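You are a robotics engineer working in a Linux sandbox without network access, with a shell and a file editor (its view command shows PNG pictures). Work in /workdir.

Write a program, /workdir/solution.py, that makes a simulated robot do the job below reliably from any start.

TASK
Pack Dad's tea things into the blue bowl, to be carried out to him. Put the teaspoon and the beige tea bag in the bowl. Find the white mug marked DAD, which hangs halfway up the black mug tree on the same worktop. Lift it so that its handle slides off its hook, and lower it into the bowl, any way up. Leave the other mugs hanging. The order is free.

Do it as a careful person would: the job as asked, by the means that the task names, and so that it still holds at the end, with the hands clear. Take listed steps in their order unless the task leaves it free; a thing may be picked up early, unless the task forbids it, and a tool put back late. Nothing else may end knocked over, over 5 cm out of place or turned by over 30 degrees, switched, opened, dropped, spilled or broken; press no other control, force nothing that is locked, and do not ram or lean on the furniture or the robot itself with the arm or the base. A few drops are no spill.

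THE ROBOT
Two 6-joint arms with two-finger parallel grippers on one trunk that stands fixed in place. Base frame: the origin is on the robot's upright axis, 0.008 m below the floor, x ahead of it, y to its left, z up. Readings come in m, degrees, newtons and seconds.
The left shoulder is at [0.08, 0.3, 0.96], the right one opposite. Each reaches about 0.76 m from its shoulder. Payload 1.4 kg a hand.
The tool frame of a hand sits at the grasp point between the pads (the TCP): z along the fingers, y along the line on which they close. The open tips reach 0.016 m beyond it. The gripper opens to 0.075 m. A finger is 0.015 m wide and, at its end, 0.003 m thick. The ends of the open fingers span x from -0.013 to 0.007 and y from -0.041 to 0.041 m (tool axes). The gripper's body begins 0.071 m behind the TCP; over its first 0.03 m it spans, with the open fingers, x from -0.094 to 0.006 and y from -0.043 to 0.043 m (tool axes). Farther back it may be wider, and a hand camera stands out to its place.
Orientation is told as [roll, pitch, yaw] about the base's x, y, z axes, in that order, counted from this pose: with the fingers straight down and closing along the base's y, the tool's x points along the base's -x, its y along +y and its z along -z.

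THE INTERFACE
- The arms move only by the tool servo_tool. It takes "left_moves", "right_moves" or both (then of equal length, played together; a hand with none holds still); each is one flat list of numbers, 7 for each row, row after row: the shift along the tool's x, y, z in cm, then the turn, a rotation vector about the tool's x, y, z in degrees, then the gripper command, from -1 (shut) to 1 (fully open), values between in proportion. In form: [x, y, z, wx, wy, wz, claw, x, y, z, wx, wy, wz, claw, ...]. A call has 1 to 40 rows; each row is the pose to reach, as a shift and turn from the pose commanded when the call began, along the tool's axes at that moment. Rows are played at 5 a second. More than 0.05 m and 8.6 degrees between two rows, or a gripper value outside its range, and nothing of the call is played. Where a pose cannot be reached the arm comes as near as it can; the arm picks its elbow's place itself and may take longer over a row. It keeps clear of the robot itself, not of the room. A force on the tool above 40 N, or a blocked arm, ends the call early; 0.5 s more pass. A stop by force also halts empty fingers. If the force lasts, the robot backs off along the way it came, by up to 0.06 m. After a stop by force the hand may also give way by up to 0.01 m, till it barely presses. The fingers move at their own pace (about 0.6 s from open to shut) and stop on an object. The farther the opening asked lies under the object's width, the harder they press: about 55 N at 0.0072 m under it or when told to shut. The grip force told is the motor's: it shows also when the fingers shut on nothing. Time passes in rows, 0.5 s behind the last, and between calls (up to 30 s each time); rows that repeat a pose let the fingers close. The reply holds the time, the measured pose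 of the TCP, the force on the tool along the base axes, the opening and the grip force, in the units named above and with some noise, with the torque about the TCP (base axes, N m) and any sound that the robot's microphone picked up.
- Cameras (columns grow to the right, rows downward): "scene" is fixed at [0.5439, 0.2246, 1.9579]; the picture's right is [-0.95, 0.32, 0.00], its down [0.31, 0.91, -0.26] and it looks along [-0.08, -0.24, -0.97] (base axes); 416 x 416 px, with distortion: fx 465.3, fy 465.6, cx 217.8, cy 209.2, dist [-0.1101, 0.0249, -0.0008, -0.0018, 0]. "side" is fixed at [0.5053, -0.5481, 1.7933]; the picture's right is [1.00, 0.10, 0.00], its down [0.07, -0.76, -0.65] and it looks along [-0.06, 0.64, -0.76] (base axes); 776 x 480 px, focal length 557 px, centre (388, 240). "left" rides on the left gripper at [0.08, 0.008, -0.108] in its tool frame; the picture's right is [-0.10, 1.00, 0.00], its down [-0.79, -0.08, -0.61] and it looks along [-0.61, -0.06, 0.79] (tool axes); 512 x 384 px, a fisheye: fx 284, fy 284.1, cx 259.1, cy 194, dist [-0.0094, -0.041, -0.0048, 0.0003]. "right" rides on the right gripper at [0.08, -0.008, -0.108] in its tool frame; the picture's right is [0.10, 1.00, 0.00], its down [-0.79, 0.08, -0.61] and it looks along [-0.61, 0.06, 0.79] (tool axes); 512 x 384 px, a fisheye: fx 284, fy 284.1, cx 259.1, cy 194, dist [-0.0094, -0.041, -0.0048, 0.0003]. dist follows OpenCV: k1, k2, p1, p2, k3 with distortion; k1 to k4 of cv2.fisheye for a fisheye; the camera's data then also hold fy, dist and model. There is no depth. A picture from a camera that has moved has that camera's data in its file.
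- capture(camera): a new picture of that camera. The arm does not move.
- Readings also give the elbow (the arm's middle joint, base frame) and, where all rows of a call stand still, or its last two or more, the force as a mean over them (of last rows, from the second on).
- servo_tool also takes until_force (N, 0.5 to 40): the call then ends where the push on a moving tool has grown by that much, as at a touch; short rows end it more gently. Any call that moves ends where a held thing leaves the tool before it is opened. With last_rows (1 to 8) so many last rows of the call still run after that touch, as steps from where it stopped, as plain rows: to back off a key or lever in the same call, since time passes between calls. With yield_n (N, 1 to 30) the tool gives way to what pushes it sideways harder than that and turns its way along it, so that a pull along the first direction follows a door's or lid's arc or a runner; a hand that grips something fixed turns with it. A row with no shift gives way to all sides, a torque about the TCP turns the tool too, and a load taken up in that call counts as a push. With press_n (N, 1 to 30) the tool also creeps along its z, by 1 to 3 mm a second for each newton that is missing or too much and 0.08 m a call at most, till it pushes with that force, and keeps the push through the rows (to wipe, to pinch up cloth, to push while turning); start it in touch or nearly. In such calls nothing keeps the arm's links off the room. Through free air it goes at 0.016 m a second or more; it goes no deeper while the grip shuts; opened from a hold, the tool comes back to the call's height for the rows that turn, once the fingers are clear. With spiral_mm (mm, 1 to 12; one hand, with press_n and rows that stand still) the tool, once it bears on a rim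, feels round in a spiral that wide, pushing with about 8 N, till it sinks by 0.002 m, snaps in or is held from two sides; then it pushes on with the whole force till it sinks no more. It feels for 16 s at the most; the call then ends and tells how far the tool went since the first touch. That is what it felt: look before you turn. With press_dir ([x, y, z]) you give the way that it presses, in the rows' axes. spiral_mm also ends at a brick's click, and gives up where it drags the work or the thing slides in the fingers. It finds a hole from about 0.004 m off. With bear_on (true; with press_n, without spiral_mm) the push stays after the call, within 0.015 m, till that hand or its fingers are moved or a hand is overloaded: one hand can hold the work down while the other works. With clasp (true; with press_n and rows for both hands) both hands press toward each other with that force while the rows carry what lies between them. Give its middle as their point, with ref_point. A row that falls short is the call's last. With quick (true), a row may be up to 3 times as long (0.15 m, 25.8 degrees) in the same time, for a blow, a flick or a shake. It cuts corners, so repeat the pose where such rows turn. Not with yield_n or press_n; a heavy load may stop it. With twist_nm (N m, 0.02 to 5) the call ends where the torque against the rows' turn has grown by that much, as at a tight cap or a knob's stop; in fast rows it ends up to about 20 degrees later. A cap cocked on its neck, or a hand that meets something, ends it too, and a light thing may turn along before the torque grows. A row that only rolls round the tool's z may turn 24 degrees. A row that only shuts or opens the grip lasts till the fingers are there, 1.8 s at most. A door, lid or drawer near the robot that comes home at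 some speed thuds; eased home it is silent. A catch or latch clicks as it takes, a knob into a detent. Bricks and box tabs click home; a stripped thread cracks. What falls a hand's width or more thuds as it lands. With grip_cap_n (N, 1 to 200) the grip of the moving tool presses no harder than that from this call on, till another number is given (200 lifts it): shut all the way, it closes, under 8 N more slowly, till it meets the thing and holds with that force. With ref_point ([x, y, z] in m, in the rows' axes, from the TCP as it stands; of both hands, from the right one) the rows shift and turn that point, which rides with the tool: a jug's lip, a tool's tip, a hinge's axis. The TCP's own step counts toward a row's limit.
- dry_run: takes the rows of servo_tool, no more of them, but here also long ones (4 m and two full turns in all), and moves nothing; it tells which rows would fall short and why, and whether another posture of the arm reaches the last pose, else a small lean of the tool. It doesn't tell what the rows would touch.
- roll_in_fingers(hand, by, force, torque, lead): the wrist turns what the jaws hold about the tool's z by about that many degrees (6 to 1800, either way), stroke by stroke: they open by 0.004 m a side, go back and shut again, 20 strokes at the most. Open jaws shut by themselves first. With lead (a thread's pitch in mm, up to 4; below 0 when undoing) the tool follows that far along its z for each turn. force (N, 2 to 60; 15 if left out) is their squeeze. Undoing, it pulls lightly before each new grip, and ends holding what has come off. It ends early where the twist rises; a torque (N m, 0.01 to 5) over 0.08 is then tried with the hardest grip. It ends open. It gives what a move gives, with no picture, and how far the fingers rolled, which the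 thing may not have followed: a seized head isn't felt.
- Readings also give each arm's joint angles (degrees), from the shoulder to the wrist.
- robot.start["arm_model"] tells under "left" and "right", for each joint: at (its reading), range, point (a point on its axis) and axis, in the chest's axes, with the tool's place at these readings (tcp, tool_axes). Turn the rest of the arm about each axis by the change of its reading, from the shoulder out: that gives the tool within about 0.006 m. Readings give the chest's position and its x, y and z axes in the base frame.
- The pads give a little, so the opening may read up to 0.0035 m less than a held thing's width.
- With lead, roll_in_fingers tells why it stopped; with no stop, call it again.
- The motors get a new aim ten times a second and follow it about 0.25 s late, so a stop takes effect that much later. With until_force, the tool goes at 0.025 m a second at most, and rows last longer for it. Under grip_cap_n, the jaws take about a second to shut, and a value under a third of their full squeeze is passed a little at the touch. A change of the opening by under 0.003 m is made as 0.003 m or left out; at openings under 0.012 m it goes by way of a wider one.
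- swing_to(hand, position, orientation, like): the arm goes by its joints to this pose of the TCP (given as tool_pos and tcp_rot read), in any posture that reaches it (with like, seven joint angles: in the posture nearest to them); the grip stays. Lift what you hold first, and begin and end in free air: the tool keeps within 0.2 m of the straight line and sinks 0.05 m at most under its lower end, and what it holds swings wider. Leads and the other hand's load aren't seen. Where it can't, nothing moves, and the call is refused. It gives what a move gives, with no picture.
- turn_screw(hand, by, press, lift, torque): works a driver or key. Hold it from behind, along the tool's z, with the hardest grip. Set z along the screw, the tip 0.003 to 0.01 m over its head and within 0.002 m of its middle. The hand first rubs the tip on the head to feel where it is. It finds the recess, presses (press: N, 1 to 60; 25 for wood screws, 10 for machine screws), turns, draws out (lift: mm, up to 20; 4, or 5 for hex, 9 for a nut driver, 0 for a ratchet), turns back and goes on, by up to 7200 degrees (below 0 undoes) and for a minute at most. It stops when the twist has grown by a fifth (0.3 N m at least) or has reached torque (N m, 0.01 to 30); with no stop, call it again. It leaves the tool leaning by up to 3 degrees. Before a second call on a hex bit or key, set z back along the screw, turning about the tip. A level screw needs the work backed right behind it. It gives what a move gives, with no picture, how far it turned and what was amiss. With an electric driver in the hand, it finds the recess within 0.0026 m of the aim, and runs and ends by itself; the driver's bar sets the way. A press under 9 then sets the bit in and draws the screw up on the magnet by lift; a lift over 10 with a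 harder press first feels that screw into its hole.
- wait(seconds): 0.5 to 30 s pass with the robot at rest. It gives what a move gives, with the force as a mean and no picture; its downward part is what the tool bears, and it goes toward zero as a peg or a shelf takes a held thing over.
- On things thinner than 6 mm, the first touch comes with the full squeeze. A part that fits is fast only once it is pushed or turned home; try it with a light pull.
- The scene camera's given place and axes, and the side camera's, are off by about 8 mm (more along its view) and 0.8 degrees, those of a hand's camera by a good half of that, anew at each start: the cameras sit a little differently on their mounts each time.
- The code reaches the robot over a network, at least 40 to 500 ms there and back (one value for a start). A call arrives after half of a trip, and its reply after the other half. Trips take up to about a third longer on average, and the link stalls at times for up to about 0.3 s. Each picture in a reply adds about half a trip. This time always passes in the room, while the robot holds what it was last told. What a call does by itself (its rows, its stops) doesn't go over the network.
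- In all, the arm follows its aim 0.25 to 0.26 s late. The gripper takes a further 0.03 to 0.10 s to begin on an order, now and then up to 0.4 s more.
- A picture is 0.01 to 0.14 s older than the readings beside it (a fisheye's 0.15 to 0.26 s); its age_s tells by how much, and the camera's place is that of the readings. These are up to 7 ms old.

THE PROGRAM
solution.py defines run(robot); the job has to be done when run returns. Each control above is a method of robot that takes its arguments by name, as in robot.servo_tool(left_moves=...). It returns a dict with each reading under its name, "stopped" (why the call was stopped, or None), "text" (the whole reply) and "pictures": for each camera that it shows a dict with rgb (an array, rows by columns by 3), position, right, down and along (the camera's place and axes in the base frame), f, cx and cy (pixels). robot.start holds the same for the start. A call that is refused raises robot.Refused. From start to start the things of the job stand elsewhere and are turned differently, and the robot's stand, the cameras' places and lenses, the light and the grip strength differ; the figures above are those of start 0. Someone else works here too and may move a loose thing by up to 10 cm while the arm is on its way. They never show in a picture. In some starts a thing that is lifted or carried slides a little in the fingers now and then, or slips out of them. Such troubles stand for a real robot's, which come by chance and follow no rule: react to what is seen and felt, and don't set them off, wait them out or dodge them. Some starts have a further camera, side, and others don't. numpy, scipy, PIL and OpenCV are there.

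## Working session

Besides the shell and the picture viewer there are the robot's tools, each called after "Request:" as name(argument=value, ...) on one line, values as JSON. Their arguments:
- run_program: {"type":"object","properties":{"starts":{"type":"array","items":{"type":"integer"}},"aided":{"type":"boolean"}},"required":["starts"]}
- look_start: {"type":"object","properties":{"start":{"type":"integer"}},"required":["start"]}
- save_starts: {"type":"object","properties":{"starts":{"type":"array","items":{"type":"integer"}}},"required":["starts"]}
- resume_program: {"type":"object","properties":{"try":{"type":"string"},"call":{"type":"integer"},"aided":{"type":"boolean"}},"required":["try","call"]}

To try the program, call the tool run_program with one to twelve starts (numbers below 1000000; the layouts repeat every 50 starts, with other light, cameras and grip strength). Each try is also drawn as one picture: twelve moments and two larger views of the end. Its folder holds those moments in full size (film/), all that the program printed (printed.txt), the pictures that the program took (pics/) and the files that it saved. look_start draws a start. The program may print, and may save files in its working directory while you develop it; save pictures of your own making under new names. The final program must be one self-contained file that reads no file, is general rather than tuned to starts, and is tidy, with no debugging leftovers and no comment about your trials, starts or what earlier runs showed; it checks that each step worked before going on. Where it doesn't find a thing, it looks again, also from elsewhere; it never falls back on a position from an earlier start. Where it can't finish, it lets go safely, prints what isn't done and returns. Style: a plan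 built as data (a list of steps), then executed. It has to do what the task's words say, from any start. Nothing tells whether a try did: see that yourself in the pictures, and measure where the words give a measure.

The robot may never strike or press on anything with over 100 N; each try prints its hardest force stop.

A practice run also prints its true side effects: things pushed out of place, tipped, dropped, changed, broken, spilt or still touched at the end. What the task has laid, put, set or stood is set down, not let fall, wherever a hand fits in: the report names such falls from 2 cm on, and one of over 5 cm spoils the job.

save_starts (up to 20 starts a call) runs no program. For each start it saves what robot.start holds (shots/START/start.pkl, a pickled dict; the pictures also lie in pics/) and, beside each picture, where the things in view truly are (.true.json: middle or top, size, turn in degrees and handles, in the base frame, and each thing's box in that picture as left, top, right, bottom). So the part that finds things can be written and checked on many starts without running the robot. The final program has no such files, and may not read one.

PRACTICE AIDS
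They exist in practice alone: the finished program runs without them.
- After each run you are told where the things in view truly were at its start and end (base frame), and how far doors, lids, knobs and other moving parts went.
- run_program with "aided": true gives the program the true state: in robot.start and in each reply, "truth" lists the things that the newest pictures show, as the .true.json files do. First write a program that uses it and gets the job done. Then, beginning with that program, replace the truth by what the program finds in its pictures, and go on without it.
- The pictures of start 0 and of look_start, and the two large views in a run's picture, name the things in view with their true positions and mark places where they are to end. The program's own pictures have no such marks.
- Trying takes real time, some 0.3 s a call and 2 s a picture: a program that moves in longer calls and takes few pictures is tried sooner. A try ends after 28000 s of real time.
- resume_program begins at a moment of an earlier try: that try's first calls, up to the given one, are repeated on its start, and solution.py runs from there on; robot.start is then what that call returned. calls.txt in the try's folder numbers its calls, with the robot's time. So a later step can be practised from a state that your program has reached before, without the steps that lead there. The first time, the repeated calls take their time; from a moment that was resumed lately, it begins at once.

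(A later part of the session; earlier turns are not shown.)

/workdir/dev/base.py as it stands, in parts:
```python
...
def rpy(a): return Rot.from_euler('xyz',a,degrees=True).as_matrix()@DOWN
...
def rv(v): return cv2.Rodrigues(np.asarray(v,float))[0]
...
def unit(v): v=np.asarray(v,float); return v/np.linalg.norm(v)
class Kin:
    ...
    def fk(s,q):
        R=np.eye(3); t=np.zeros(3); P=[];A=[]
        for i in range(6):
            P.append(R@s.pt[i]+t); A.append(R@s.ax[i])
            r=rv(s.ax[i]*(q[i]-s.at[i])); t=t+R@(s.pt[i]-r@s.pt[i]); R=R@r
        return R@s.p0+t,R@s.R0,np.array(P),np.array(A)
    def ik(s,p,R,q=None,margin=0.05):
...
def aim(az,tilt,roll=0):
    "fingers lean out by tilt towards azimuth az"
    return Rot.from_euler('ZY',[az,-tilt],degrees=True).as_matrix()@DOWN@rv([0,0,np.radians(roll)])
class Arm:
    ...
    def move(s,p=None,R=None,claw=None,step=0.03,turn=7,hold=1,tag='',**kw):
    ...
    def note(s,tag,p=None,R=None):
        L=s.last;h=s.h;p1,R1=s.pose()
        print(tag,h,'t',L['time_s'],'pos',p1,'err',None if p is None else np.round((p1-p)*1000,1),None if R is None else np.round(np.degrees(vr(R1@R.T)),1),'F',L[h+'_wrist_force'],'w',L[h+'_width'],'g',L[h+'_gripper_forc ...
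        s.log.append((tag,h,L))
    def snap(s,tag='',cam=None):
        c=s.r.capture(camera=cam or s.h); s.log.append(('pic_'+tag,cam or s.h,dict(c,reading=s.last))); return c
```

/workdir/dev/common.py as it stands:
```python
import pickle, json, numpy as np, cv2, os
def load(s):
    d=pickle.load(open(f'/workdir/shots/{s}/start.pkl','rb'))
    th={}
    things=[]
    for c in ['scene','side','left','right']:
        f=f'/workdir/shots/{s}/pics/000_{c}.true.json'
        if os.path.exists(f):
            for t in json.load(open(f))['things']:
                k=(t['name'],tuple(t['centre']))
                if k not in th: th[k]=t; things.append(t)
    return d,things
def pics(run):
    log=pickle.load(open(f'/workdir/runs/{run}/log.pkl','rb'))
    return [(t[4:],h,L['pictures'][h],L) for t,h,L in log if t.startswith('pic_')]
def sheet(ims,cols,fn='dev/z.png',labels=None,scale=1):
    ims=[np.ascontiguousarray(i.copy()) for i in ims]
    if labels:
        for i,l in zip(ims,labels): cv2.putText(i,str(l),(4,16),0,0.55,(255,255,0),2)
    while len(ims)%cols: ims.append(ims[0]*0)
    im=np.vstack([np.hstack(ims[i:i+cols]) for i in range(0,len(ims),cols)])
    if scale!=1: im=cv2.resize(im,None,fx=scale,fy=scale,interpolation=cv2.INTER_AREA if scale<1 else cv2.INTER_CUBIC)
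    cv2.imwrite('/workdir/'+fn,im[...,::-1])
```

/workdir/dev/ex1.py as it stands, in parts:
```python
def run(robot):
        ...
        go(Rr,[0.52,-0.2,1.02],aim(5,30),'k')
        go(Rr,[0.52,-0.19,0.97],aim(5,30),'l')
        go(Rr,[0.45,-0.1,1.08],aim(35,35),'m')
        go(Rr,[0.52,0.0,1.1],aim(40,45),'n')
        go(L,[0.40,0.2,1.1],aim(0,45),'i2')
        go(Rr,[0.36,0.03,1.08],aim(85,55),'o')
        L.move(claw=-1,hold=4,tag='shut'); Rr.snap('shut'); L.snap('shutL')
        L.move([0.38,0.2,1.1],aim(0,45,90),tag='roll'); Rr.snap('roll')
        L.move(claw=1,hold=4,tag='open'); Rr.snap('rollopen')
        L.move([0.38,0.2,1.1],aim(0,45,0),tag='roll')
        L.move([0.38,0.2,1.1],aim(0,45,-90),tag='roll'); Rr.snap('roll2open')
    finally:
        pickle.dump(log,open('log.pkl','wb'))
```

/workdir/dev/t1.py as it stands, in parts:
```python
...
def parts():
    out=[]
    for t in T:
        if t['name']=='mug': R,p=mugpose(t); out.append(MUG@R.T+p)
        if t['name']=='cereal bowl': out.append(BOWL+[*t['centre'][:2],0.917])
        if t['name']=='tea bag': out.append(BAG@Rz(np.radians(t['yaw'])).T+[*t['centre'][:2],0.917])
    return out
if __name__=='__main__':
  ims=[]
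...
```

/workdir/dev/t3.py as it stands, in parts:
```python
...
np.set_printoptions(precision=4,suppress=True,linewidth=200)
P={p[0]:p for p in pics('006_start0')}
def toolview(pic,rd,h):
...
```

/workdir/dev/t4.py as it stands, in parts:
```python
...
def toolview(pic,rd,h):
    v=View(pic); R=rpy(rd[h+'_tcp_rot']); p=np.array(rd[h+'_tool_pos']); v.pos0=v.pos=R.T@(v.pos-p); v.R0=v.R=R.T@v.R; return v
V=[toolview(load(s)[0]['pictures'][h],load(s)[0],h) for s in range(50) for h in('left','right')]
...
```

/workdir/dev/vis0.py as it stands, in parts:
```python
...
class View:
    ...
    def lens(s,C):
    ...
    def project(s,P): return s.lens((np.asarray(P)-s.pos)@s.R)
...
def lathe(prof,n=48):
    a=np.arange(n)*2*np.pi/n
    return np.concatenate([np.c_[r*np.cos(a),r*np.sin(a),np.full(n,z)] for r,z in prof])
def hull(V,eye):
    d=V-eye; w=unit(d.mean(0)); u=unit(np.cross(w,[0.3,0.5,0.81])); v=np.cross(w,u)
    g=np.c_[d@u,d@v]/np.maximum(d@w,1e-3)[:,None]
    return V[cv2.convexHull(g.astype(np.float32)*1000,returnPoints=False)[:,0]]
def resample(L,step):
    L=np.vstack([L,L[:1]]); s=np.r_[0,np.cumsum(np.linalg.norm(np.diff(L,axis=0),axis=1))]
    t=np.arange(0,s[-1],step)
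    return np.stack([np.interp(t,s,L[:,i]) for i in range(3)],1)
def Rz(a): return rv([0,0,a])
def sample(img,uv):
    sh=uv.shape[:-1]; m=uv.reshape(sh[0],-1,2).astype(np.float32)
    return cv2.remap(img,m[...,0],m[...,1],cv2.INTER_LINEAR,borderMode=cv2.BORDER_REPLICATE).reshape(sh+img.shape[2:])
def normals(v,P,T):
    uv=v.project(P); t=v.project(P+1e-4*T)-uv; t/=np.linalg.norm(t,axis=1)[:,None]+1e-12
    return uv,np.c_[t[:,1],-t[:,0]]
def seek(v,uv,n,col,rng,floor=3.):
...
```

View /workdir/dev/z.png

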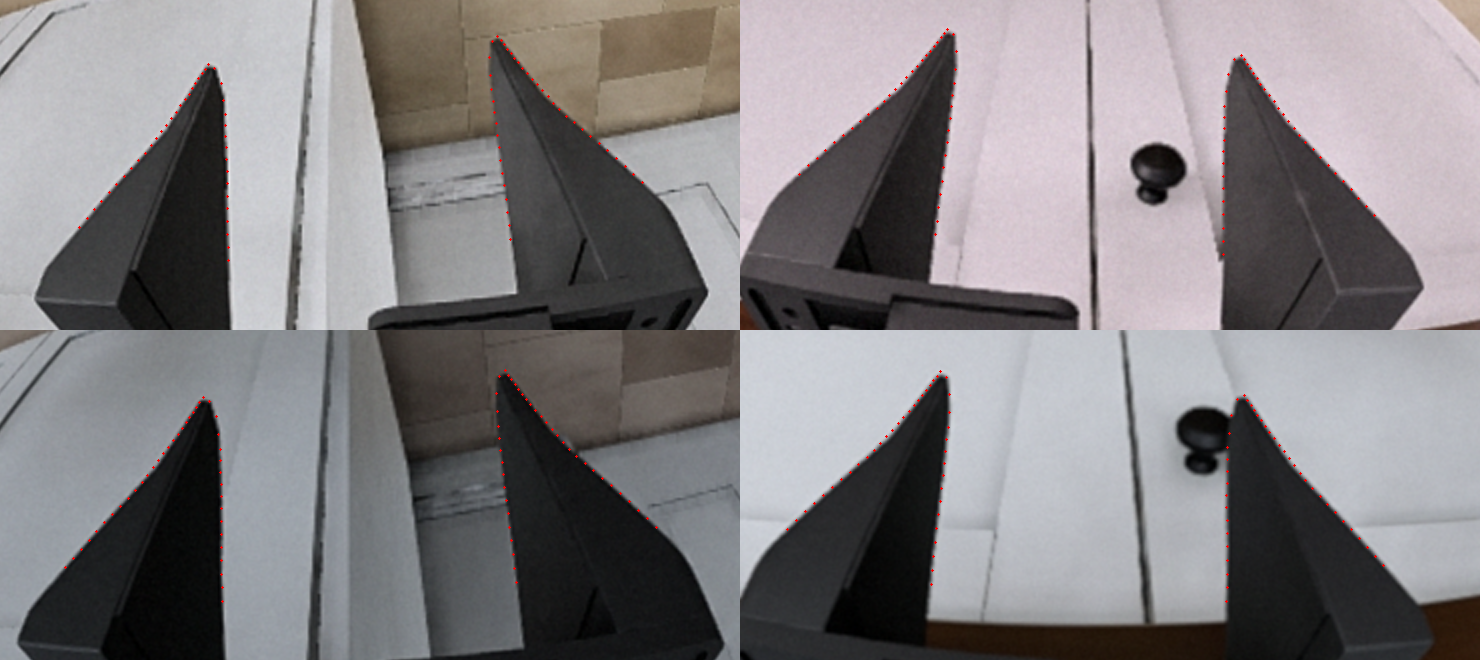

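```bash
cd /workdir; cat >> dev/vis0.py <<'E'
from scipy.optimize import least_squares
FINGER=np.array([[.0067,.0202,-.045],[.0067,.0162,-.035],[.0067,.0095,-.02],[.0067,.0045,0],[.0067,.002,.016],[.002,0,.016],[-.0068,0,.012],[-.0174,0,0],[-.0251,0,-.012],[-.033,0,-.024]])
def finger_model():
    out=[]
    for sg in(1,-1):
        o=np.array([np.r_[FINGER[i]*(1-t)+FINGER[i+1]*t+[0,.0375,0],unit(FINGER[i+1]-FINGER[i])] for i,n in enumerate([4,6,8,7,1,2,5,4,4]) for t in (np.arange(n)+.5)/n])
        o[:,[1,4]]*=sg; o[:,3:]*=-sg; out.append(o)
    return np.vstack(out)
def calib(start,h):
    v=View(start['pictures'][h]); R=rpy(start[h+'_tcp_rot']); p=np.array(start[h+'_tool_pos']); p0=R.T@(v.pos-p); R0=R.T@v.R
    M=finger_model(); x=np.zeros(6); sig=np.r_[[.004]*3,[.006]*3]
    def setv(x): v.pos=p0+x[:3]; v.R=rv(x[3:])@R0
    for rng in [16,10,6,3,2]:
        setv(x); uv,n=normals(v,M[:,:3],M[:,3:]); d,g=seek(v,uv,n,[-1/3]*3,rng,8); q=uv+d[:,None]*n; s=max(.4,rng/4)
        def f(x): setv(x); r=((v.project(M[:,:3])-q)*n).sum(1)*(g>0); return np.r_[np.sign(r)*np.sqrt(np.log1p((r/s)**2))*.7,x/sig]
        x=least_squares(f,x,x_scale=sig).x
    setv(x); return v.pos,v.R
def hand_mask(v,mount,w):
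    m=np.zeros(v.rgb.shape[:2],np.uint8); cv2.circle(m,(259,194),272,1,-1)
    parts=[np.array([[x,y,z] for x in(-.094,.008) for y in(-.047,.047) for z in(-.06,-.1)])]
    for sg in(1,-1): parts.append(np.array([[.007,0,.016],[-.007,0,.014],[.007,.003,.016],[.007,.024,-.048],[.007,.024,-.07],[.007,0,-.07],[-.06,0,-.06]])*[1,sg,1]+[0,sg*w/2,0])
    for V in parts:
        uv=v.lens((resample(hull(V,mount[0]),.004)-mount[0])@mount[1]); cv2.fillPoly(m,[np.round(uv).astype(np.int32)],0)
    return cv2.erode(m,np.ones((7,7),np.uint8))
def inmask(v,uv):
    h,w=v.mask.shape; i=np.round(uv).astype(int); ok=(i[...,0]>2)&(i[...,0]<w-3)&(i[...,1]>2)&(i[...,1]<h-3)
    return ok&(v.mask[np.clip(i[...,1],0,h-1),np.clip(i[...,0],0,w-1)]>0)
E
cat > dev/t5.py <<'E'
import sys; sys.path.insert(0,'dev')
from common import *; from vis0 import *
from scipy.sparse import lil_matrix
np.set_printoptions(precision=4,suppress=True,linewidth=200)
def mugpose(t):
    a=np.radians(t['yaw']); c=np.array(t['centre']); return Rz(a), c-Rz(a)@[0.0195,0,0.046]
SH0=dict(mr=.039,mr2=.039,mh=.092,hr=.0055,h0=.013,h1r=.058,h1=.012,h2r=.069,h2=.017,h3r=.0725,h3=.028,h4r=.0725,h4=.05,h5r=.068,h5=.061,h6r=.058,h6=.068,h7=.071,
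  b0=.035,b1=.05,b2=.062,b3=.069,b4=.074,bi=.071,biz=.061,bf=.03,bfz=.008,t=.0275,th=.007,sa=.019,sb=.0115,sw=.004,sw2=.004,sz=.003,sz2=.002,sl=.064,sl2=.064)
def silh(V,eye,step=0.004,idx=None):
    d=V-eye; w=unit(d.mean(0)); u=unit(np.cross(w,[0.3,0.5,0.81])); v=np.cross(w,u)
    g=np.c_[d@u,d@v]/np.maximum(d@w,1e-3)[:,None]
    i=cv2.convexHull(g.astype(np.float32)*1000,returnPoints=False)[:,0]; i=np.r_[i,i[0]]
    dd=d[i]/np.linalg.norm(d[i],axis=1)[:,None]
    s=np.r_[0,np.cumsum(np.linalg.norm(np.diff(dd,axis=0),axis=1))]; t=np.arange(0.005,s[-1],0.015); k=np.searchsorted(s,t)-1; f=(t-s[k])/(s[k+1]-s[k])
    return i[k],i[k+1],f
def shapes(S,T,z):
    out=[]; S=type('o',(),S)
    for t in T:
        if t['name']=='mug':
            R,p=mugpose(t); out.append(('mug',lathe([(S.mr,0),(S.mr2,S.mh-.004),(S.mr2-.0012,S.mh-.0012),(S.mr2-.004,S.mh)])@R.T+p,[1/3]*3))
            path=np.array([[.039,0,S.h0],[S.h1r,0,S.h1],[S.h2r,0,S.h2],[S.h3r,0,S.h3],[S.h4r,0,S.h4],[S.h5r,0,S.h5],[S.h6r,0,S.h6],[.039,0,S.h7]])
            out.append(('tube',(path@R.T+p,S.hr),[1/3]*3))
        c=np.array([*t['centre'][:2],z]); R=Rz(np.radians(t.get('yaw',0)))
        if t['name']=='cereal bowl':
            out.append(('bowl',lathe([(S.b0,0.003),(S.b1,.015),(S.b2,.03),(S.b3,.045),(S.b4,.0595)])+c,[-.5,0,1.]))
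            out.append(('rim',lathe([(S.bi,S.biz)])+c,[1,0,0]))
        if t['name']=='tea bag': out.append(('bag',np.array([[x,y,zz] for x,y in [(a*(S.t-e),b*(S.t-f)) for a in(-1,1) for b in(-1,1) for e,f in((0,.002),(.002,0))] for zz in(0.001,S.th)])@R.T+c,[.5,.5,0]))
        if t['name']=='teaspoon':
            out.append(('spoon',(lathe([(1,0)],24)*[S.sa,S.sb,1]+[S.sl-S.sa,0,S.sz])@R.T+c,[0,.5,.5]))
            out.append(('spoon',np.array([[-S.sl2,S.sw,S.sz2],[-S.sl2,-S.sw,S.sz2],[.03,S.sw2,S.sz2],[.03,-S.sw2,S.sz2]])@R.T+c,[0,.5,.5]))
    return out
def recipe(sh,eye):
    r=[]
    for k,V,col in sh:
        if k=='tube':
            i=np.repeat(np.arange(7),[4,2,2,5,2,2,4]); f=np.concatenate([(np.arange(n)+.5)/n for n in [4,2,2,5,2,2,4]]); r.append((i,i+1,f))
        else: r.append(silh(V,eye))
    return r
def points(sh,rec,eye):
    P=[];Tn=[];C=[];K=[]
    for (k,V,col),(a,b,f) in zip(sh,rec):
        if k=='tube': V,rad=V
        p=V[a]*(1-f[:,None])+V[b]*f[:,None]; t=V[b]-V[a]; t/=np.linalg.norm(t,axis=1)[:,None]
        if k=='tube':
            n=np.cross(t,p-eye); n/=np.linalg.norm(n,axis=1)[:,None]; p=np.vstack([p+rad*n,p-rad*n]); t=np.vstack([t,-t])
        P.append(p);Tn.append(t);C+= [col]*len(p);K+=[k]*len(p)
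    return np.vstack(P),np.vstack(Tn),np.array(C,float),np.array(K)
def visible(P,K,eye,T,z):
    d=eye-P; L=np.linalg.norm(d,axis=1); Q=P[:,None]+d[:,None]/L[:,None,None]*np.minimum(np.arange(0.002,0.4,0.004)[None],L[:,None])[...,None]; bad=np.zeros(len(P),bool)
    for t in T:
        if t['name']=='mug':
            R,p=mugpose(t); q=Q-p; bad|=((np.hypot(q[...,0],q[...,1])<.0375)&(q[...,2]>.002)&(q[...,2]<.089)).any(1)
        if t['name']=='cereal bowl':
            q=Q-[*t['centre'][:2],z]; bad|=((np.hypot(q[...,0],q[...,1])<np.interp(q[...,2],[0,.03,.06],[.03,.06,.074]))&(q[...,2]>0)&(q[...,2]<.06)).any(1)&(K!='bowl')&(K!='rim')
    return ~bad
def load_run(run):
    log=pickle.load(open(f'/workdir/runs/{run}/log.pkl','rb')); s=int(run.split('start')[1])
    st=[L for t,h,L in log if t=='start']; st=st[0] if st else load(s)[0]
    mount={h:calib(st,h) for h in('left','right')}; V=[]; T={}
    for n,h,pic,L in pics(run):
        for t in L['truth']: T[(t['name'],tuple(t['centre']) if t['name']=='mug' else 0)]=t
    for n,h,pic,L in pics(run):
        if h not in mount: continue
        v=View(pic); rd=L['reading']; R=rpy(rd[h+'_tcp_rot']); p=np.array(rd[h+'_tool_pos']); v.tool=(p,R); v.mount=mount[h]; v.n=n; v.h=h; v.q=np.array(rd[h+'_joint angles']); v.F=rd[h+'_wrist_force']
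        v.mask=hand_mask(v,v.mount,rd[h+'_width']); v.x=np.zeros(6); v.T=list(T.values()); v.z=[t for t in v.T if t['name']=='cereal bowl'][0]['foot_top_z'][0]; setv(v,v.x); V.append(v)
    return V
def setv(v,x):
    p,R=v.tool; R=rv(x[3:])@R; v.pos=p+x[:3]+R@v.mount[0]; v.R=R@v.mount[1]
def coarse(v,S):
    sh=shapes(S,v.T,v.z); P,Tn,C,K=points(sh,recipe(sh,v.pos),v.pos); ok=visible(P,K,v.pos,v.T,v.z)&(K!='tube')&(K!='bowl'); P,Tn=P[ok],Tn[ok]
    g=cv2.GaussianBlur(np.sqrt(v.img.mean(2)),(0,0),2); G=np.dstack([cv2.Sobel(g,-1,1,0),cv2.Sobel(g,-1,0,1)])/8; best=(-1e9,None)
    for w in np.radians(np.mgrid[-7:7.1:1,-7:7.1:1,-6:6.1:3].reshape(3,-1).T):
        x=np.r_[0,0,0,v.tool[1]@v.mount[1]@w]; setv(v,x); uv,n=normals(v,P,Tn); sc=(np.tanh(-(sample(G,uv[None])[0]*n).sum(1)/.3)*inmask(v,uv)).sum()
        if sc>best[0]: best=(sc,x)
    v.x=best[1]; setv(v,v.x)
def adjust(V,S,free,ranges):
    sig=np.r_[[.008]*3,[.08]*3]; nf=len(free)
    for rng in ranges:
        for v in V:
            setv(v,v.x); sh=shapes(S,v.T,v.z); v.eye=v.pos.copy(); v.rec=recipe(sh,v.pos); P,Tn,C,K=points(sh,v.rec,v.pos); uv,n=normals(v,P,Tn)
            ok=visible(P,K,v.pos,v.T,v.z)&inmask(v,uv); d=np.zeros(len(P)); g=d.copy()
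            for c in np.unique(C,axis=0): i=(C==c).all(1); d[i],g[i]=seek(v,uv[i],n[i],c,rng,4)
            v.obs=(uv+d[:,None]*n,n,ok&(g>0)); v.ok=ok
        s=max(.4,rng/4)
        def f(p):
            S2=dict(S,**dict(zip(free,p[:nf]))); out=[]; cache={}
            for v,x in zip(V,p[nf:].reshape(-1,6)):
                if id(v.T[0]) not in cache: cache[id(v.T[0])]=shapes(S2,v.T,v.z)
                setv(v,x); P=points(cache[id(v.T[0])],v.rec,v.eye)[0]; r=((v.project(P)-v.obs[0])*v.obs[1]).sum(1)[v.obs[2]]; v.r=r
                out.append(np.r_[np.sign(r)*np.sqrt(np.log1p((r/s)**2))*.7,x/sig])
            return np.concatenate(out+[(p[:nf]-[SH0[k] for k in free])/.003])
        m=np.cumsum([0]+[v.obs[2].sum()+6 for v in V]); J=lil_matrix((m[-1]+nf,nf+6*len(V))); 
        if nf: J[:,:nf]=1
        for i in range(len(V)): J[m[i]:m[i+1],nf+6*i:nf+6+6*i]=1
        r=least_squares(f,np.r_[[S[k] for k in free],np.ravel([v.x for v in V])],jac_sparsity=J,x_scale='jac',max_nfev=10); f(r.x)
        S.update(zip(free,r.x[:nf]))
        for v,x in zip(V,r.x[nf:].reshape(-1,6)): v.x=x; setv(v,x)
def draw(v,S,z=2):
    sh=shapes(S,v.T,v.z); P,Tn,C,K=points(sh,recipe(sh,v.pos),v.pos); uv=v.project(P); ok=visible(P,K,v.pos,v.T,v.z)&inmask(v,uv)
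    im=cv2.resize(v.rgb,None,fx=z,fy=z,interpolation=cv2.INTER_CUBIC)
    for q in uv[ok]: cv2.circle(im,tuple(int(round(z*c+(z-1)/2)) for c in q),1,(255,0,0),-1)
    return im
def report(V):
    for v in V: print(f'{v.n:6s}{v.h:6s}',np.round(v.x[:3]*1000,1),'base',np.round(np.degrees(v.x[3:]),1),'tool',np.round(np.degrees(v.tool[1].T@v.x[3:]),1),'n',(abs(v.r)<1).sum(),v.ok.sum(),'q',v.q[[0,1,3,4,5,6]].round())
if __name__=='__main__':
    V=[v for v in load_run('006_start0') if v.n not in('shut','roll','rollopen','roll2open')]; S=dict(SH0)
    for v in V: coarse(v,S)
    adjust(V,S,[],[6,4,3]); adjust(V,S,[k for k in S if k not in('bf','bfz')],[3,3,2,2]); print({k:round(float(x),4) for k,x in S.items()}); report(V)
    sheet([draw(v,S)[:560] for v in V if v.n in('d2','f','l','n')],2)
E
time python3 dev/t5.py
```

```text
{'mr': 0.0404, 'mr2': 0.0382, 'mh': 0.0917, 'hr': 0.0051, 'h0': 0.0162, 'h1r': 0.0583, 'h1': 0.0156, 'h2r': 0.0665, 'h2': 0.02, 'h3r': 0.0709, 'h3': 0.0287, 'h4r': 0.0707, 'h4': 0.052, 'h5r': 0.0683, 'h5': 0.0611, 'h6r': 0.0579, 'h6': 0.0688, 'h7': 0.0721, 'b0': 0.0401, 'b1': 0.0565, 'b2': 0.0667, 'b3': 0.069, 'b4': 0.0755, 'bi': 0.0719, 'biz': 0.0599, 'bf': 0.03, 'bfz': 0.008, 't': 0.0269, 'th': 0.006, 'sa': 0.0205, 'sb': 0.0131, 'sw': 0.0054, 'sw2': 0.0031, 'sz': 0.0064, 'sz2': 0.001, 'sl': 0.0648, 'sl2': 0.0651}
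up    left   [-1.1  4.  -5.8] base [ 2.7  3.6 -2.8] tool [-1.   3.6  3.8] n 161 183 q [  0. -16. 106.  61.  90.  -0.]
up    right  [-4.  -0.7 -1.3] base [0.7 0.7 0.2] tool [-0.8  0.7  0.2] n 193 348 q [ -0. -16. 105.  61.  90.  -0.]
a     left   [  0.5   4.3 -11. ] base [ 3.9  2.7 -1.5] tool [-1.2  3.6  3.2] n 425 491 q [12. -5. 86. 55. 88. -2.]
b     left   [  5.7   0.5 -18.2] base [ 4.   2.6 -0.3] tool [-0.8  3.6  3. ] n 433 552 q [ 10. -17. 114.  14.  85.  -2.]
c     left   [  1.   -0.2 -11.9] base [ 3.5  3.  -1.7] tool [-0.6  3.8  3. ] n 464 571 q [ 6. 12. 65. 58. 84. -6.]
d     left   [ -0.7   3.2 -13.6] base [ 3.5  3.3 -1.3] tool [-0.8  4.1  2.7] n 425 521 q [ 6. 32. 33. 70. 84. -6.]
d2    left   [  4.6  -1.3 -17.2] base [ 3.6  2.8 -0.5] tool [-0.7  3.7  2.7] n 385 510 q [ 6.  7. 87. 22. 82. -4.]
e     left   [  1.3   5.6 -10.6] base [ 4.   2.3 -2.1] tool [-0.7  4.   3.1] n 450 569 q [21. 32. 39. 74. 84. -7.]
f     left   [5.4 9.3 3. ] base [ 4.2  7.6 -1.1] tool [0.8 8.6 0.8] n 168 588 q [22. 42. 22. 80. 85. -7.]
g     left   [-1.1  1.8 -8.6] base [ 4.2  3.7 -2.2] tool [-1.2  4.6  3.6] n 220 304 q [11. 31. 67. 47. 88. -3.]
h     left   [  1.7   5.3 -12.6] base [ 3.9  2.6 -1.9] tool [-0.9  3.6  3.5] n 323 398 q [14. -1. 99. 38. 89. -1.]
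i     left   [ 10.2   2.4 -18.6] base [5.5 2.3 1.2] tool [-1.2  2.3  5.6] n 292 407 q [ 39. -45. 149. -14. 129.   0.]
j     right  [ 0.9 -1.7 -1.8] base [0.3 1.8 0.3] tool [-0.8  1.6  0.1] n 233 332 q [14. 14. 66. 69. 90. -0.]
k     right  [-2.1 -0.4 -3.4] base [0.4 0.7 0.5] tool [-0.7  0.6 -0.2] n 243 434 q [13. 28. 64. 59. 94.  6.]
l     right  [ 0.7 -3.3 -5.6] base [1.1 2.6 0.2] tool [-1.2  2.5  0.5] n 191 383 q [14. 28. 76. 48. 95.  8.]
m     right  [-1.5 -1.7 -4.4] base [-0.4  0.7  0.1] tool [-0.1  0.8 -0.1] n 204 296 q [26. 19. 64. 63. 85. -7.]
n     right  [-0.3 -4.5 -5.1] base [-0.6  0.8  0.5] tool [-0.4  1.  -0.3] n 262 430 q [32. 44. 20. 70. 84. -6.]
i2    left   [  0.4   5.5 -10.1] base [ 4.6  3.  -1.9] tool [-1.9  3.   4.6] n 368 466 q [ 22.  -9.  94.  51. 105.  15.]
o     right  [-1.9 -5.5 -3.8] base [-1.2  0.5  0.5] tool [-0.6  1.3  0.1] n 225 358 q [ 37.  10.  84.  43.  53. -31.]
shutL left   [  0.1   4.8 -10.9] base [ 4.6  2.9 -1.9] tool [-1.9  2.9  4.6] n 297 347 q [ 22.  -8.  94.  52. 105.  15.]
real	0m40.297s
user	0m39.127s
sys	0m0.337s
```

View /workdir/dev/z.png

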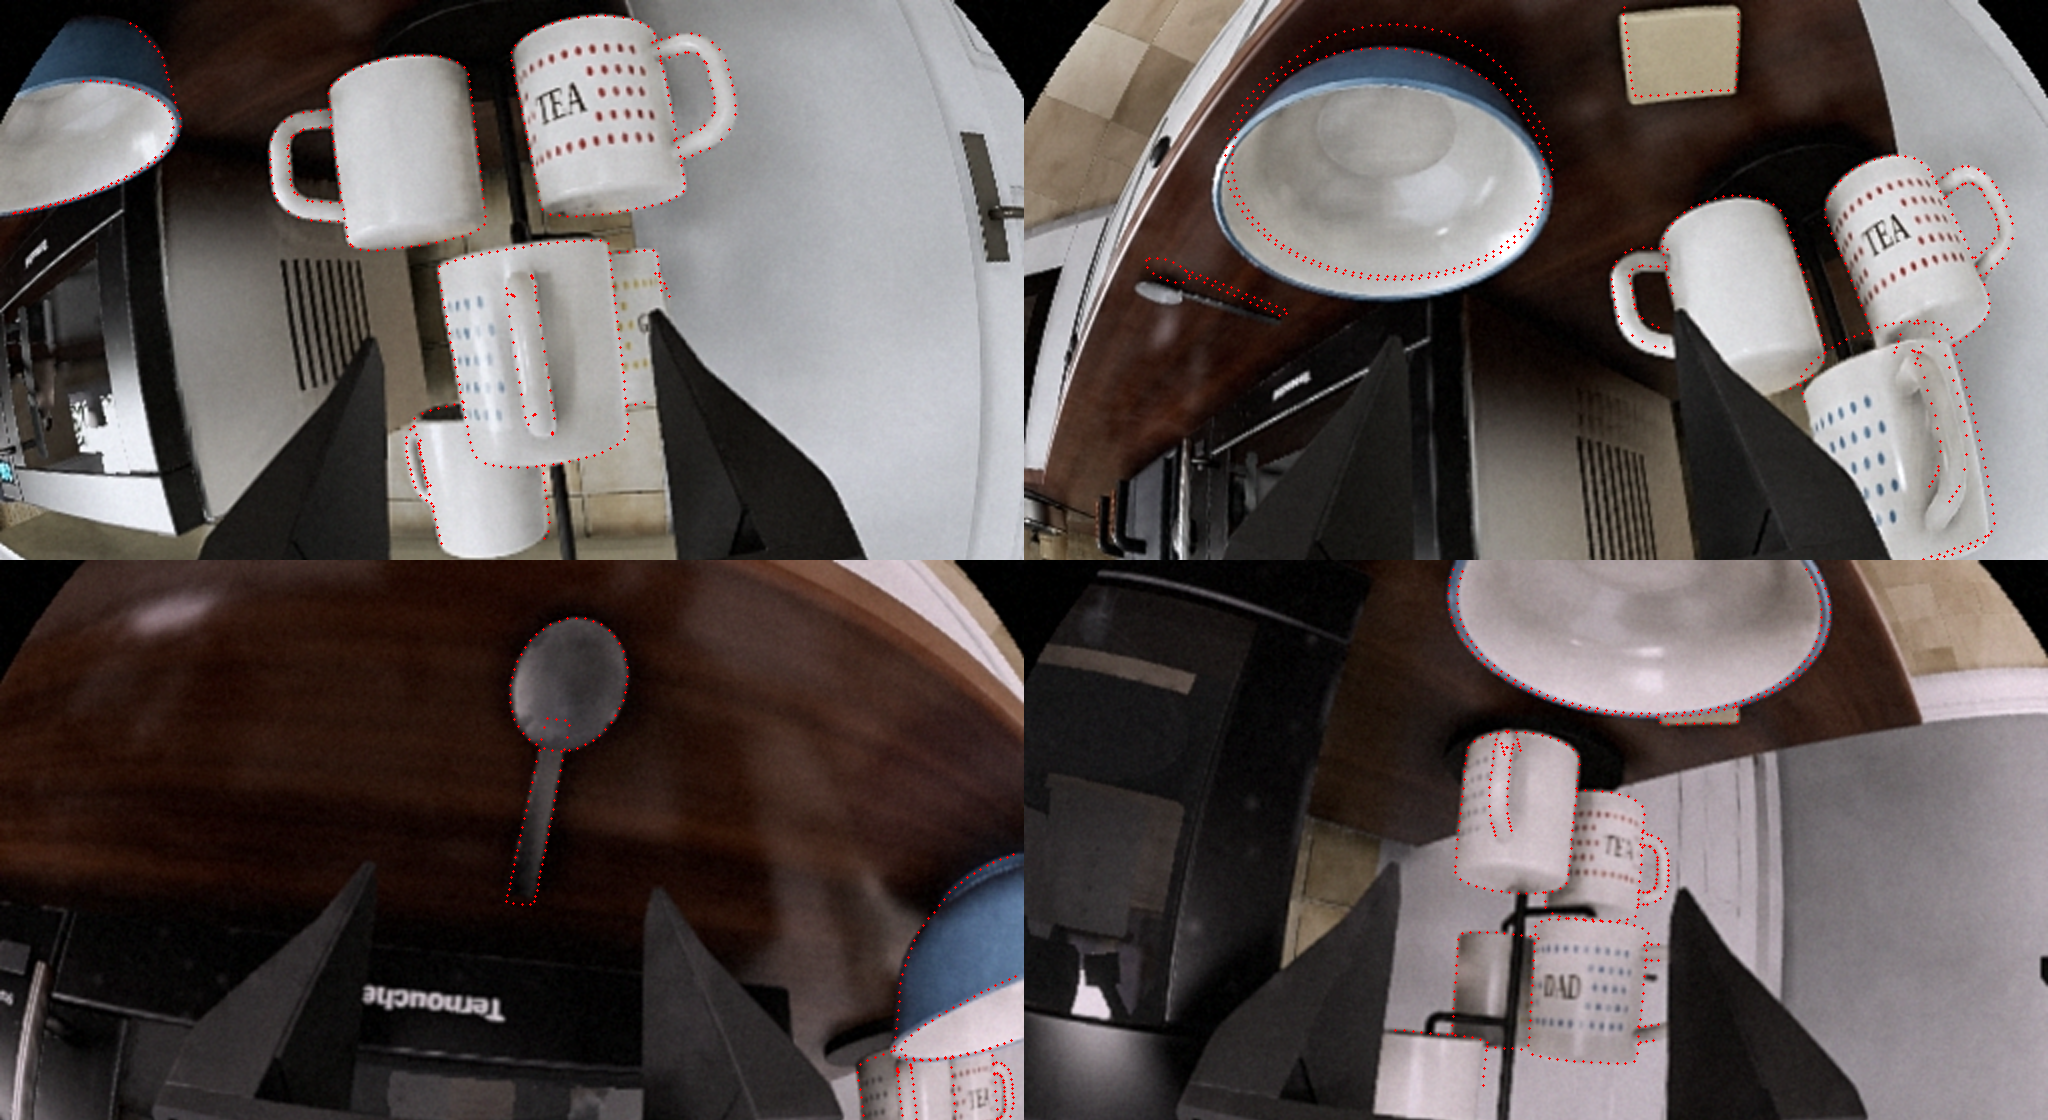

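```bash
cd /workdir; cat > dev/ex2.py <<'E'
def run(robot):
    log=[('start',None,robot.start)]
    A={h:Arm(robot,h,log) for h in('left','right')}
    T=robot.start['truth']; bowl=np.array([t for t in T if t['name']=='cereal bowl'][0]['centre'])
    rng=np.random.default_rng(1)
    try:
        for h,sg in(('left',1),('right',-1)):
            a=A[h]; a.move([0.33,0.3*sg,1.08],aim(0,35),hold=2)
            n=0
            for roll in [0,0,0,40,80,105,50,0,-40,-80,-105,-50,0]:
                for _ in range(300):
                    p=bowl+[rng.uniform(-.16,0.0),sg*rng.uniform(0.03,.2),rng.uniform(.12,.22)]
                    R=aim(np.degrees(np.arctan2(p[1]-.3*sg,p[0]-.06))+rng.uniform(-25,25),rng.uniform(25,70),roll)
                    cam=p+R@[.08,0,-.108]; ax=R@[-.45,0,.89]
                    if a.k.ik(p,R,margin=.1) is not None and unit(bowl+[.05,.05,0]-cam)@ax>.8 and cam[2]>1.05: break
                else: continue
                a.move(p,R,hold=3,tag=str(n)); a.snap(str(n)); n+=1
            a.move([0.33,0.3*sg,1.08],aim(0,35),hold=2)
    finally:
        pickle.dump(log,open('log.pkl','wb'))
E
sed -i "s/^        print(tag,h,'t'/        if 0: print(tag,h,'t'/" dev/base.py
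cat dev/base.py dev/ex2.py > solution.py
```

```text
(no output)
```

Request:
run_program(starts=[1,8,15,20], aided=true)

```text
start 1: the program ran to its end; ended at 86 s after 56 calls; force stops 0; side effects: none; picture: runs/007_start1/film.png
truly, at the start (base frame, m): teaspoon middle [0.499, -0.119, 0.919], turned 111.0 degrees; cereal bowl middle [0.531, 0.07, 0.947], turned 76.0 degrees; tea bag middle [0.6, 0.222, 0.919], turned 119.0 degrees; mug middle [0.668, 0.215, 1.107], turned 169.0 degrees; microwave stop button middle [0.676, -0.413, 0.963], slid to -0.0 (shut 0.0, open 0.002); microwave start button middle [0.68, -0.456, 0.963], slid to -0.0 (shut 0.0, open 0.002); microwave door middle [0.675, -0.194, 1.06], turned to 0.0 degrees (shut 0.0, open 100.0); microwave time dial middle [0.669, -0.435, 1.064], turned to 0.0 degrees (shut 0.0, open 330.0); mug middle [0.713, 0.274, 0.992], turned 114.0 degrees; mug middle [0.7, 0.135, 0.992], turned -126.0 degrees
truly, at the end (base frame, m): teaspoon middle [0.499, -0.119, 0.919], turned 111.0 degrees; cereal bowl middle [0.531, 0.07, 0.947], turned 76.0 degrees; tea bag middle [0.6, 0.222, 0.919], turned 119.0 degrees; mug middle [0.668, 0.215, 1.107], turned 169.0 degrees; microwave door middle [0.675, -0.194, 1.06], turned to 0.0 degrees (shut 0.0, open 100.0); microwave time dial middle [0.669, -0.435, 1.064], turned to 0.0 degrees (shut 0.0, open 330.0); microwave stop button middle [0.676, -0.413, 0.963], slid to -0.0 (shut 0.0, open 0.002); mug middle [0.713, 0.274, 0.992], turned 114.0 degrees; microwave start button middle [0.68, -0.456, 0.963], slid to -0.0 (shut 0.0, open 0.002); mug middle [0.7, 0.135, 0.992], turned -126.0 degrees; mug tree middle [0.746, 0.2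, 1.123], turned -86.0 degrees
truly, parts that move: microwave stop button slides from 0 (shut) to 2 (open) mm: -0 at the start, -0 to -0 on the way, -0 at the end; microwave start button slides from 0 (shut) to 2 (open) mm: -0 at the start, -0 to -0 on the way, -0 at the end; microwave door turns from 0 (shut) to 100 (open) degrees: 0 at the start, 0 to 0 on the way, 0 at the end; microwave time dial turns from 0 (shut) to 330 (open) degrees: 0 at the start, 0 to 0 on the way, 0 at the end; microwave turntable turns from 0 (shut) to 90 (open) degrees: 0 at the start, 0 to 0 on the way, 0 at the end

start 8: the program ran to its end; ended at 82 s after 56 calls; force stops 0; side effects: none; picture: runs/007_start8/film.png
truly, at the start (base frame, m): teaspoon middle [0.561, -0.171, 0.917], turned -115.0 degrees; cereal bowl middle [0.597, 0.013, 0.944], turned 34.0 degrees; tea bag middle [0.544, 0.193, 0.917], turned -38.0 degrees; mug middle [0.764, 0.174, 1.104], turned 163.0 degrees; microwave stop button middle [0.654, -0.415, 0.96], slid to -0.0 (shut 0.0, open 0.002); microwave start button middle [0.653, -0.459, 0.96], slid to -0.0 (shut 0.0, open 0.002); microwave time dial middle [0.644, -0.437, 1.062], turned to 0.0 degrees (shut 0.0, open 330.0); microwave door middle [0.677, -0.198, 1.057], turned to 0.0 degrees (shut 0.0, open 100.0); mug middle [0.816, 0.228, 0.989], turned 108.0 degrees; bakeware cupboard door middle [0.512, -0.515, 0.512], turned to 0.0 degrees (shut 0.0, open 108.0)
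truly, at the end (base frame, m): teaspoon middle [0.561, -0.171, 0.917], turned -115.0 degrees; cereal bowl middle [0.597, 0.013, 0.944], turned 34.0 degrees; tea bag middle [0.544, 0.193, 0.917], turned -38.0 degrees; mug middle [0.764, 0.174, 1.104], turned 163.0 degrees; microwave time dial middle [0.644, -0.437, 1.062], turned to 0.0 degrees (shut 0.0, open 330.0); microwave door middle [0.677, -0.198, 1.057], turned to 0.0 degrees (shut 0.0, open 100.0); microwave stop button middle [0.654, -0.415, 0.96], slid to -0.0 (shut 0.0, open 0.002); microwave start button middle [0.653, -0.459, 0.96], slid to -0.0 (shut 0.0, open 0.002)
truly, parts that move: microwave stop button slides from 0 (shut) to 2 (open) mm: -0 at the start, -0 to -0 on the way, -0 at the end; microwave start button slides from 0 (shut) to 2 (open) mm: -0 at the start, -0 to -0 on the way, -0 at the end; microwave time dial turns from 0 (shut) to 330 (open) degrees: 0 at the start, 0 to 0 on the way, 0 at the end; microwave door turns from 0 (shut) to 100 (open) degrees: 0 at the start, 0 to 0 on the way, 0 at the end; bakeware cupboard door turns from 0 (shut) to 108 (open) degrees: 0 at the start, 0 to 0 on the way, 0 at the end; microwave turntable turns from 0 (shut) to 90 (open) degrees: 0 at the start, 0 to 0 on the way, 0 at the end

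start 15: the program ran to its end; ended at 111 s after 56 calls; force stops 0; side effects: none; picture: runs/007_start15/film.png
truly, at the start (base frame, m): teaspoon middle [0.548, -0.26, 0.913], turned 85.0 degrees; cereal bowl middle [0.569, 0.014, 0.94], turned -94.0 degrees; tea bag middle [0.532, 0.174, 0.913], turned -75.0 degrees; mug middle [0.709, 0.126, 1.1], turned 161.0 degrees; microwave door middle [0.659, -0.283, 1.053], turned to 0.0 degrees (shut 0.0, open 100.0); microwave stop button middle [0.629, -0.499, 0.956], slid to -0.0 (shut 0.0, open 0.002); microwave start button middle [0.626, -0.543, 0.956], slid to -0.0 (shut 0.0, open 0.002); microwave time dial middle [0.618, -0.52, 1.058], turned to 0.0 degrees (shut 0.0, open 330.0); mug middle [0.763, 0.177, 0.985], turned 106.0 degrees; mug middle [0.73, 0.042, 0.985], turned -134.0 degrees; mug tree middle [0.785, 0.1, 1.116], turned -94.0 degrees
truly, at the end (base frame, m): teaspoon middle [0.548, -0.26, 0.913], turned 85.0 degrees; cereal bowl middle [0.569, 0.014, 0.94], turned -94.0 degrees; tea bag middle [0.532, 0.174, 0.913], turned -75.0 degrees; mug middle [0.709, 0.126, 1.1], turned 161.0 degrees; microwave door middle [0.659, -0.283, 1.053], turned to 0.0 degrees (shut 0.0, open 100.0); microwave time dial middle [0.618, -0.52, 1.058], turned to 0.0 degrees (shut 0.0, open 330.0); microwave stop button middle [0.629, -0.499, 0.956], slid to -0.0 (shut 0.0, open 0.002); microwave start button middle [0.626, -0.543, 0.956], slid to -0.0 (shut 0.0, open 0.002)
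truly, parts that move: microwave door turns from 0 (shut) to 100 (open) degrees: 0 at the start, 0 to 0 on the way, 0 at the end; microwave stop button slides from 0 (shut) to 2 (open) mm: -0 at the start, -0 to -0 on the way, -0 at the end; microwave start button slides from 0 (shut) to 2 (open) mm: -0 at the start, -0 to -0 on the way, -0 at the end; microwave time dial turns from 0 (shut) to 330 (open) degrees: 0 at the start, 0 to 0 on the way, 0 at the end; microwave turntable turns from 0 (shut) to 90 (open) degrees: 0 at the start, 0 to 0 on the way, 0 at the end

start 20: the program ran to its end; ended at 105 s after 56 calls; force stops 0; side effects: none; picture: runs/007_start20/film.png
truly, at the start (base frame, m): teaspoon middle [0.525, -0.195, 0.922], turned 82.0 degrees; cereal bowl middle [0.528, -0.022, 0.949], turned 152.0 degrees; tea bag middle [0.564, 0.14, 0.922], turned 96.0 degrees; mug middle [0.697, 0.149, 1.109], turned 160.0 degrees; microwave stop button middle [0.6, -0.475, 0.965], slid to -0.0 (shut 0.0, open 0.002); microwave start button middle [0.596, -0.518, 0.965], slid to -0.0 (shut 0.0, open 0.002); microwave door middle [0.636, -0.259, 1.062], turned to 0.0 degrees (shut 0.0, open 100.0); microwave time dial middle [0.589, -0.496, 1.067], turned to 0.0 degrees (shut 0.0, open 330.0); mug middle [0.752, 0.199, 0.994], turned 105.0 degrees; mug middle [0.716, 0.064, 0.994], turned -135.0 degrees; mug tree middle [0.773, 0.121, 1.125], turned -95.0 degrees
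truly, at the end (base frame, m): teaspoon middle [0.525, -0.195, 0.922], turned 82.0 degrees; cereal bowl middle [0.528, -0.022, 0.949], turned 152.0 degrees; tea bag middle [0.564, 0.14, 0.922], turned 96.0 degrees; mug middle [0.697, 0.149, 1.109], turned 160.0 degrees; microwave door middle [0.636, -0.259, 1.062], turned to 0.0 degrees (shut 0.0, open 100.0); microwave time dial middle [0.589, -0.496, 1.067], turned to 0.0 degrees (shut 0.0, open 330.0); microwave stop button middle [0.6, -0.475, 0.965], slid to -0.0 (shut 0.0, open 0.002); microwave start button middle [0.596, -0.518, 0.965], slid to -0.0 (shut 0.0, open 0.002); mug middle [0.752, 0.199, 0.994], turned 105.0 degrees
truly, parts that move: microwave stop button slides from 0 (shut) to 2 (open) mm: -0 at the start, -0 to -0 on the way, -0 at the end; microwave start button slides from 0 (shut) to 2 (open) mm: -0 at the start, -0 to -0 on the way, -0 at the end; microwave door turns from 0 (shut) to 100 (open) degrees: 0 at the start, 0 to 0 on the way, 0 at the end; microwave time dial turns from 0 (shut) to 330 (open) degrees: 0 at the start, 0 to 0 on the way, 0 at the end; microwave turntable turns from 0 (shut) to 90 (open) degrees: 0 at the start, 0 to 0 on the way, 0 at the end
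```

```bash
cd /workdir; cat > dev/t6.py <<'E'
from t5 import *
import t5
def jac(k,q):
    p,R,P,A=k.fk(q); return np.vstack([np.cross(A,p-P).T,A.T]),p,R,P,A
def sagcols(k,q):
    J,p,R,P,A=jac(k,q)
    pts=[(P[1]+P[2])/2,(P[2]+P[3])/2,P[4],p+R@[-.044,0,-.1]]; m=[1.3,1.0,.5,.7]; first=[1,2,3,5]
    tau=np.array([sum(A[j]@np.cross(c-P[j],[0,0,-9.8*mm]) for c,mm,f in zip(pts,m,first) if f>=j) for j in range(6)])
    return tau
if __name__=='__main__':
  S=dict(SH0,mr=.040,mr2=.0382,h0=.016,h1=.0156,h2r=.0665,h2=.02,h3r=.071,h4r=.071,b0=.04,b1=.0565,b2=.0655,b3=.071,b4=.0755,bi=.0719,biz=.06,t=.027,sa=.02,sb=.0125)
  ALL=[]
  for run in ['007_start1','007_start8','007_start15','007_start20']:
    V=load_run(run); st=load(int(run.split('start')[1]))[0]
    for v in V: coarse(v,S)
    adjust(V,S,[],[6,4,3])
    for rep in range(2):
      for h in('left','right'):
        k=Kin(st,h); W=[v for v in V if v.h==h]
        for v in W: v.qq=np.radians(v.q[[0,1,3,4,5,6]]); v.J=jac(k,v.qq)[0]; v.tau=sagcols(k,v.qq)
        sg=np.r_[[.003]*3,[.008]*3]
        r=least_squares(lambda d:np.r_[np.ravel([(v.J@d-v.x)/sg for v in W]),d/.05],np.zeros(6),loss='cauchy')
        if rep==0:
            for v in W: v.x=v.J@r.x
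        else:
            E=np.array([v.x-v.J@r.x for v in W]); print(run,h,'dq',np.degrees(r.x).round(1),'mean pos',np.mean([v.x[:3] for v in W],0).round(4)*1000,'resid med',np.median(abs(E[:,:3]),0).round(4)*1000,np.degrees(np.median(abs(E[:,3:]),0)).round(2),'inl',np.round([(abs(v.r)<1).sum()/v.ok.sum() for v in W],1))
      if rep==0: adjust(V,S,[],[8,5,3,2])
    ALL+=V
  adjust(ALL,S,[k for k in S if k not in('bf','bfz')],[3,2,2]); print({k:round(float(x),4) for k,x in S.items()})
  report(ALL[:13]); pickle.dump((ALL,S),open('dev/all.pkl','wb'))
E
cd dev; time python3 t6.py 2>&1 | sed 's/np.float64//g'; ls *.pkl
```

```text
007_start1 left dq [ 0.8  0.6 -0.5  0.9  1.8 -1.8] mean pos [-0.  -0.6 -3.4] resid med [0.6 1.1 1. ] [0.23 0.25 0.17] inl [0.7 0.8 0.7 0.8 0.8 0.8 0.8 0.7 0.8 0.7 0.7 0.7 0.8]
007_start1 right dq [ 0.3 -1.5  2.  -1.7 -0.2  0.1] mean pos [-4.4  1.5  1.6] resid med [0.8 1.5 1.2] [0.11 0.13 0.14] inl [0.7 0.6 0.6 0.6 0.6 0.7 0.6 0.7 0.6 0.7 0.7 0.6 0.7]
007_start8 left dq [ 0.5 -0.1  0.3  0.   1.  -0.4] mean pos [-1.1 -1.1 -1.2] resid med [0.5 0.9 0.6] [0.19 0.17 0.19] inl [0.7 0.7 0.7 0.7 0.8 0.8 0.8 0.7 0.7 0.8 0.7 0.7 0.7]
007_start8 right dq [-0.  -0.9  1.5 -1.2 -1.4 -2.5] mean pos [-2.8  1.8  0. ] resid med [0.4 1.1 1.2] [0.12 0.09 0.24] inl [0.5 0.6 0.6 0.6 0.6 0.7 0.6 0.5 0.5 0.6 0.5 0.4 0.5]
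007_start15 left dq [ 0.8 -0.6  1.  -0.7  2.1  3.4] mean pos [-2.3 -1.  -0.2] resid med [0.4 1.1 1. ] [0.18 0.15 0.15] inl [0.8 0.7 0.7 0.6 0.7 0.8 0.7 0.7 0.8 0.8 0.7 0.7 0.7]
007_start15 right dq [ 1.2 -0.7  1.1 -0.7  2.7  4. ] mean pos [-3.6  2.5 -0.5] resid med [0.9 1.  1.7] [0.12 0.12 0.16] inl [0.6 0.6 0.6 0.6 0.6 0.6 0.7 0.7 0.7 0.7 0.7 0.6 0.6]
007_start20 left dq [ 0.7  1.1 -1.   1.2  1.7 -1.7] mean pos [ 1.1 -0.9 -4.3] resid med [1.  0.8 1. ] [0.12 0.08 0.21] inl [0.8 0.8 0.8 0.8 0.8 0.8 0.8 0.8 0.7 0.7 0.6 0.7 0.8]
007_start20 right dq [-0.4 -0.2  0.8  0.1 -0.6  2.9] mean pos [-2.6 -0.8 -4.1] resid med [1.  1.  1.3] [0.12 0.24 0.09] inl [0.5 0.6 0.6 0.6 0.6 0.6 0.5 0.5 0.5 0.5 0.5 0.5 0.6]
{'mr': 0.0406, 'mr2': 0.0378, 'mh': 0.0914, 'hr': 0.0041, 'h0': 0.018, 'h1r': 0.0578, 'h1': 0.0164, 'h2r': 0.0681, 'h2': 0.0212, 'h3r': 0.072, 'h3': 0.0282, 'h4r': 0.0721, 'h4': 0.0534, 'h5r': 0.0689, 'h5': 0.062, 'h6r': 0.0615, 'h6': 0.068, 'h7': 0.0745, 'b0': 0.0432, 'b1': 0.0571, 'b2': 0.067, 'b3': 0.069, 'b4': 0.0757, 'bi': 0.0721, 'biz': 0.0599, 'bf': 0.03, 'bfz': 0.008, 't': 0.0269, 'th': 0.0057, 'sa': 0.0208, 'sb': 0.0134, 'sw': 0.0063, 'sw2': 0.0036, 'sz': 0.0073, 'sz2': 0.0007, 'sl': 0.0654, 'sl2': 0.0644}
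0     left   [-2.9  1.9 -0.1] base [ 2.5  1.2 -1.1] tool [-1.4  0.4  2.6] n 268 357 q [ 10.   4.  81.  58. 106.  21.]
1     left   [-1.   0.4  0.2] base [ 2.3  0.7 -1.5] tool [-1.3  0.9  2.3] n 324 409 q [10. 18. 53. 82. 92.  4.]
2     left   [-1.   1.6 -1. ] base [ 2.6  0.8 -1. ] tool [-1.4  0.8  2.4] n 387 533 q [16. 18. 60. 65. 99. 13.]
3     left   [ 0.9  0.6 -1.6] base [ 2.8 -0.1 -0.7] tool [-0.   2.2  1.9] n 284 367 q [ 26.  12.  70.  62.  83. -50.]
4     left   [ 0.9  0.9 -0.4] base [ 3.1  0.9 -0.3] tool [0.5 1.  3. ] n 383 500 q [ 36.   3. 102.  13. 126. -62.]
5     left   [ 1.3 -2.8 -2.2] base [2.8 0.4 0.2] tool [2.  0.4 2. ] n 250 313 q [  13.  -13.  127.   -2.   74. -112.]
6     left   [ 0.8  0.9 -0.7] base [ 3.1  0.3 -0.5] tool [-0.2  1.6  2.7] n 417 538 q [ 35.   3.  83.  44. 109. -35.]
7     left   [ 0.6  0.9 -3.7] base [ 2.3  0.5 -0.5] tool [-0.5  1.2  2. ] n 388 563 q [ 2. -8. 99. 28. 75. -9.]
8     left   [ 1.  -0.6 -6.7] base [ 2.4 -0.3  0.5] tool [-1.8 -0.1  1.7] n 344 423 q [ 3. -6. 94. 33. 64. 25.]
9     left   [-1.6 -1.3 -3. ] base [ 2.1  1.  -0.8] tool [-1.1 -1.2  1.9] n 256 353 q [ 6.  6. 82. 59. 96. 90.]
10    left   [-0.2 -1.  -7.5] base [ 2.9 -0.1  0.1] tool [-0.5 -1.6  2.5] n 389 505 q [ 26. -18. 117.  20.  97. 109.]
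11    left   [-0.9 -0.3 -8.3] base [ 2.9 -0.  -0.2] tool [-0.9 -0.4  2.7] n 336 440 q [ 26. -21. 116.  18. 105.  56.]
12    left   [-0.5  0.2 -2.4] base [ 2.7  0.2 -0.5] tool [-1.   1.2  2.2] n 422 524 q [ 18. -11.  87.  52.  86.  -3.]
Traceback (most recent call last):
  File "/workdir/dev/t6.py", line 30, in <module>
    report(ALL[:13]); pickle.dump((ALL,S),open('dev/all.pkl','wb'))
                                          ~~~~^^^^^^^^^^^^^^^^^^^^
FileNotFoundError: [Errno 2] No such file or directory: 'dev/all.pkl'
real	3m23.408s
user	3m48.189s
sys	0m1.285s
ls: cannot access '*.pkl': No such file or directory
```

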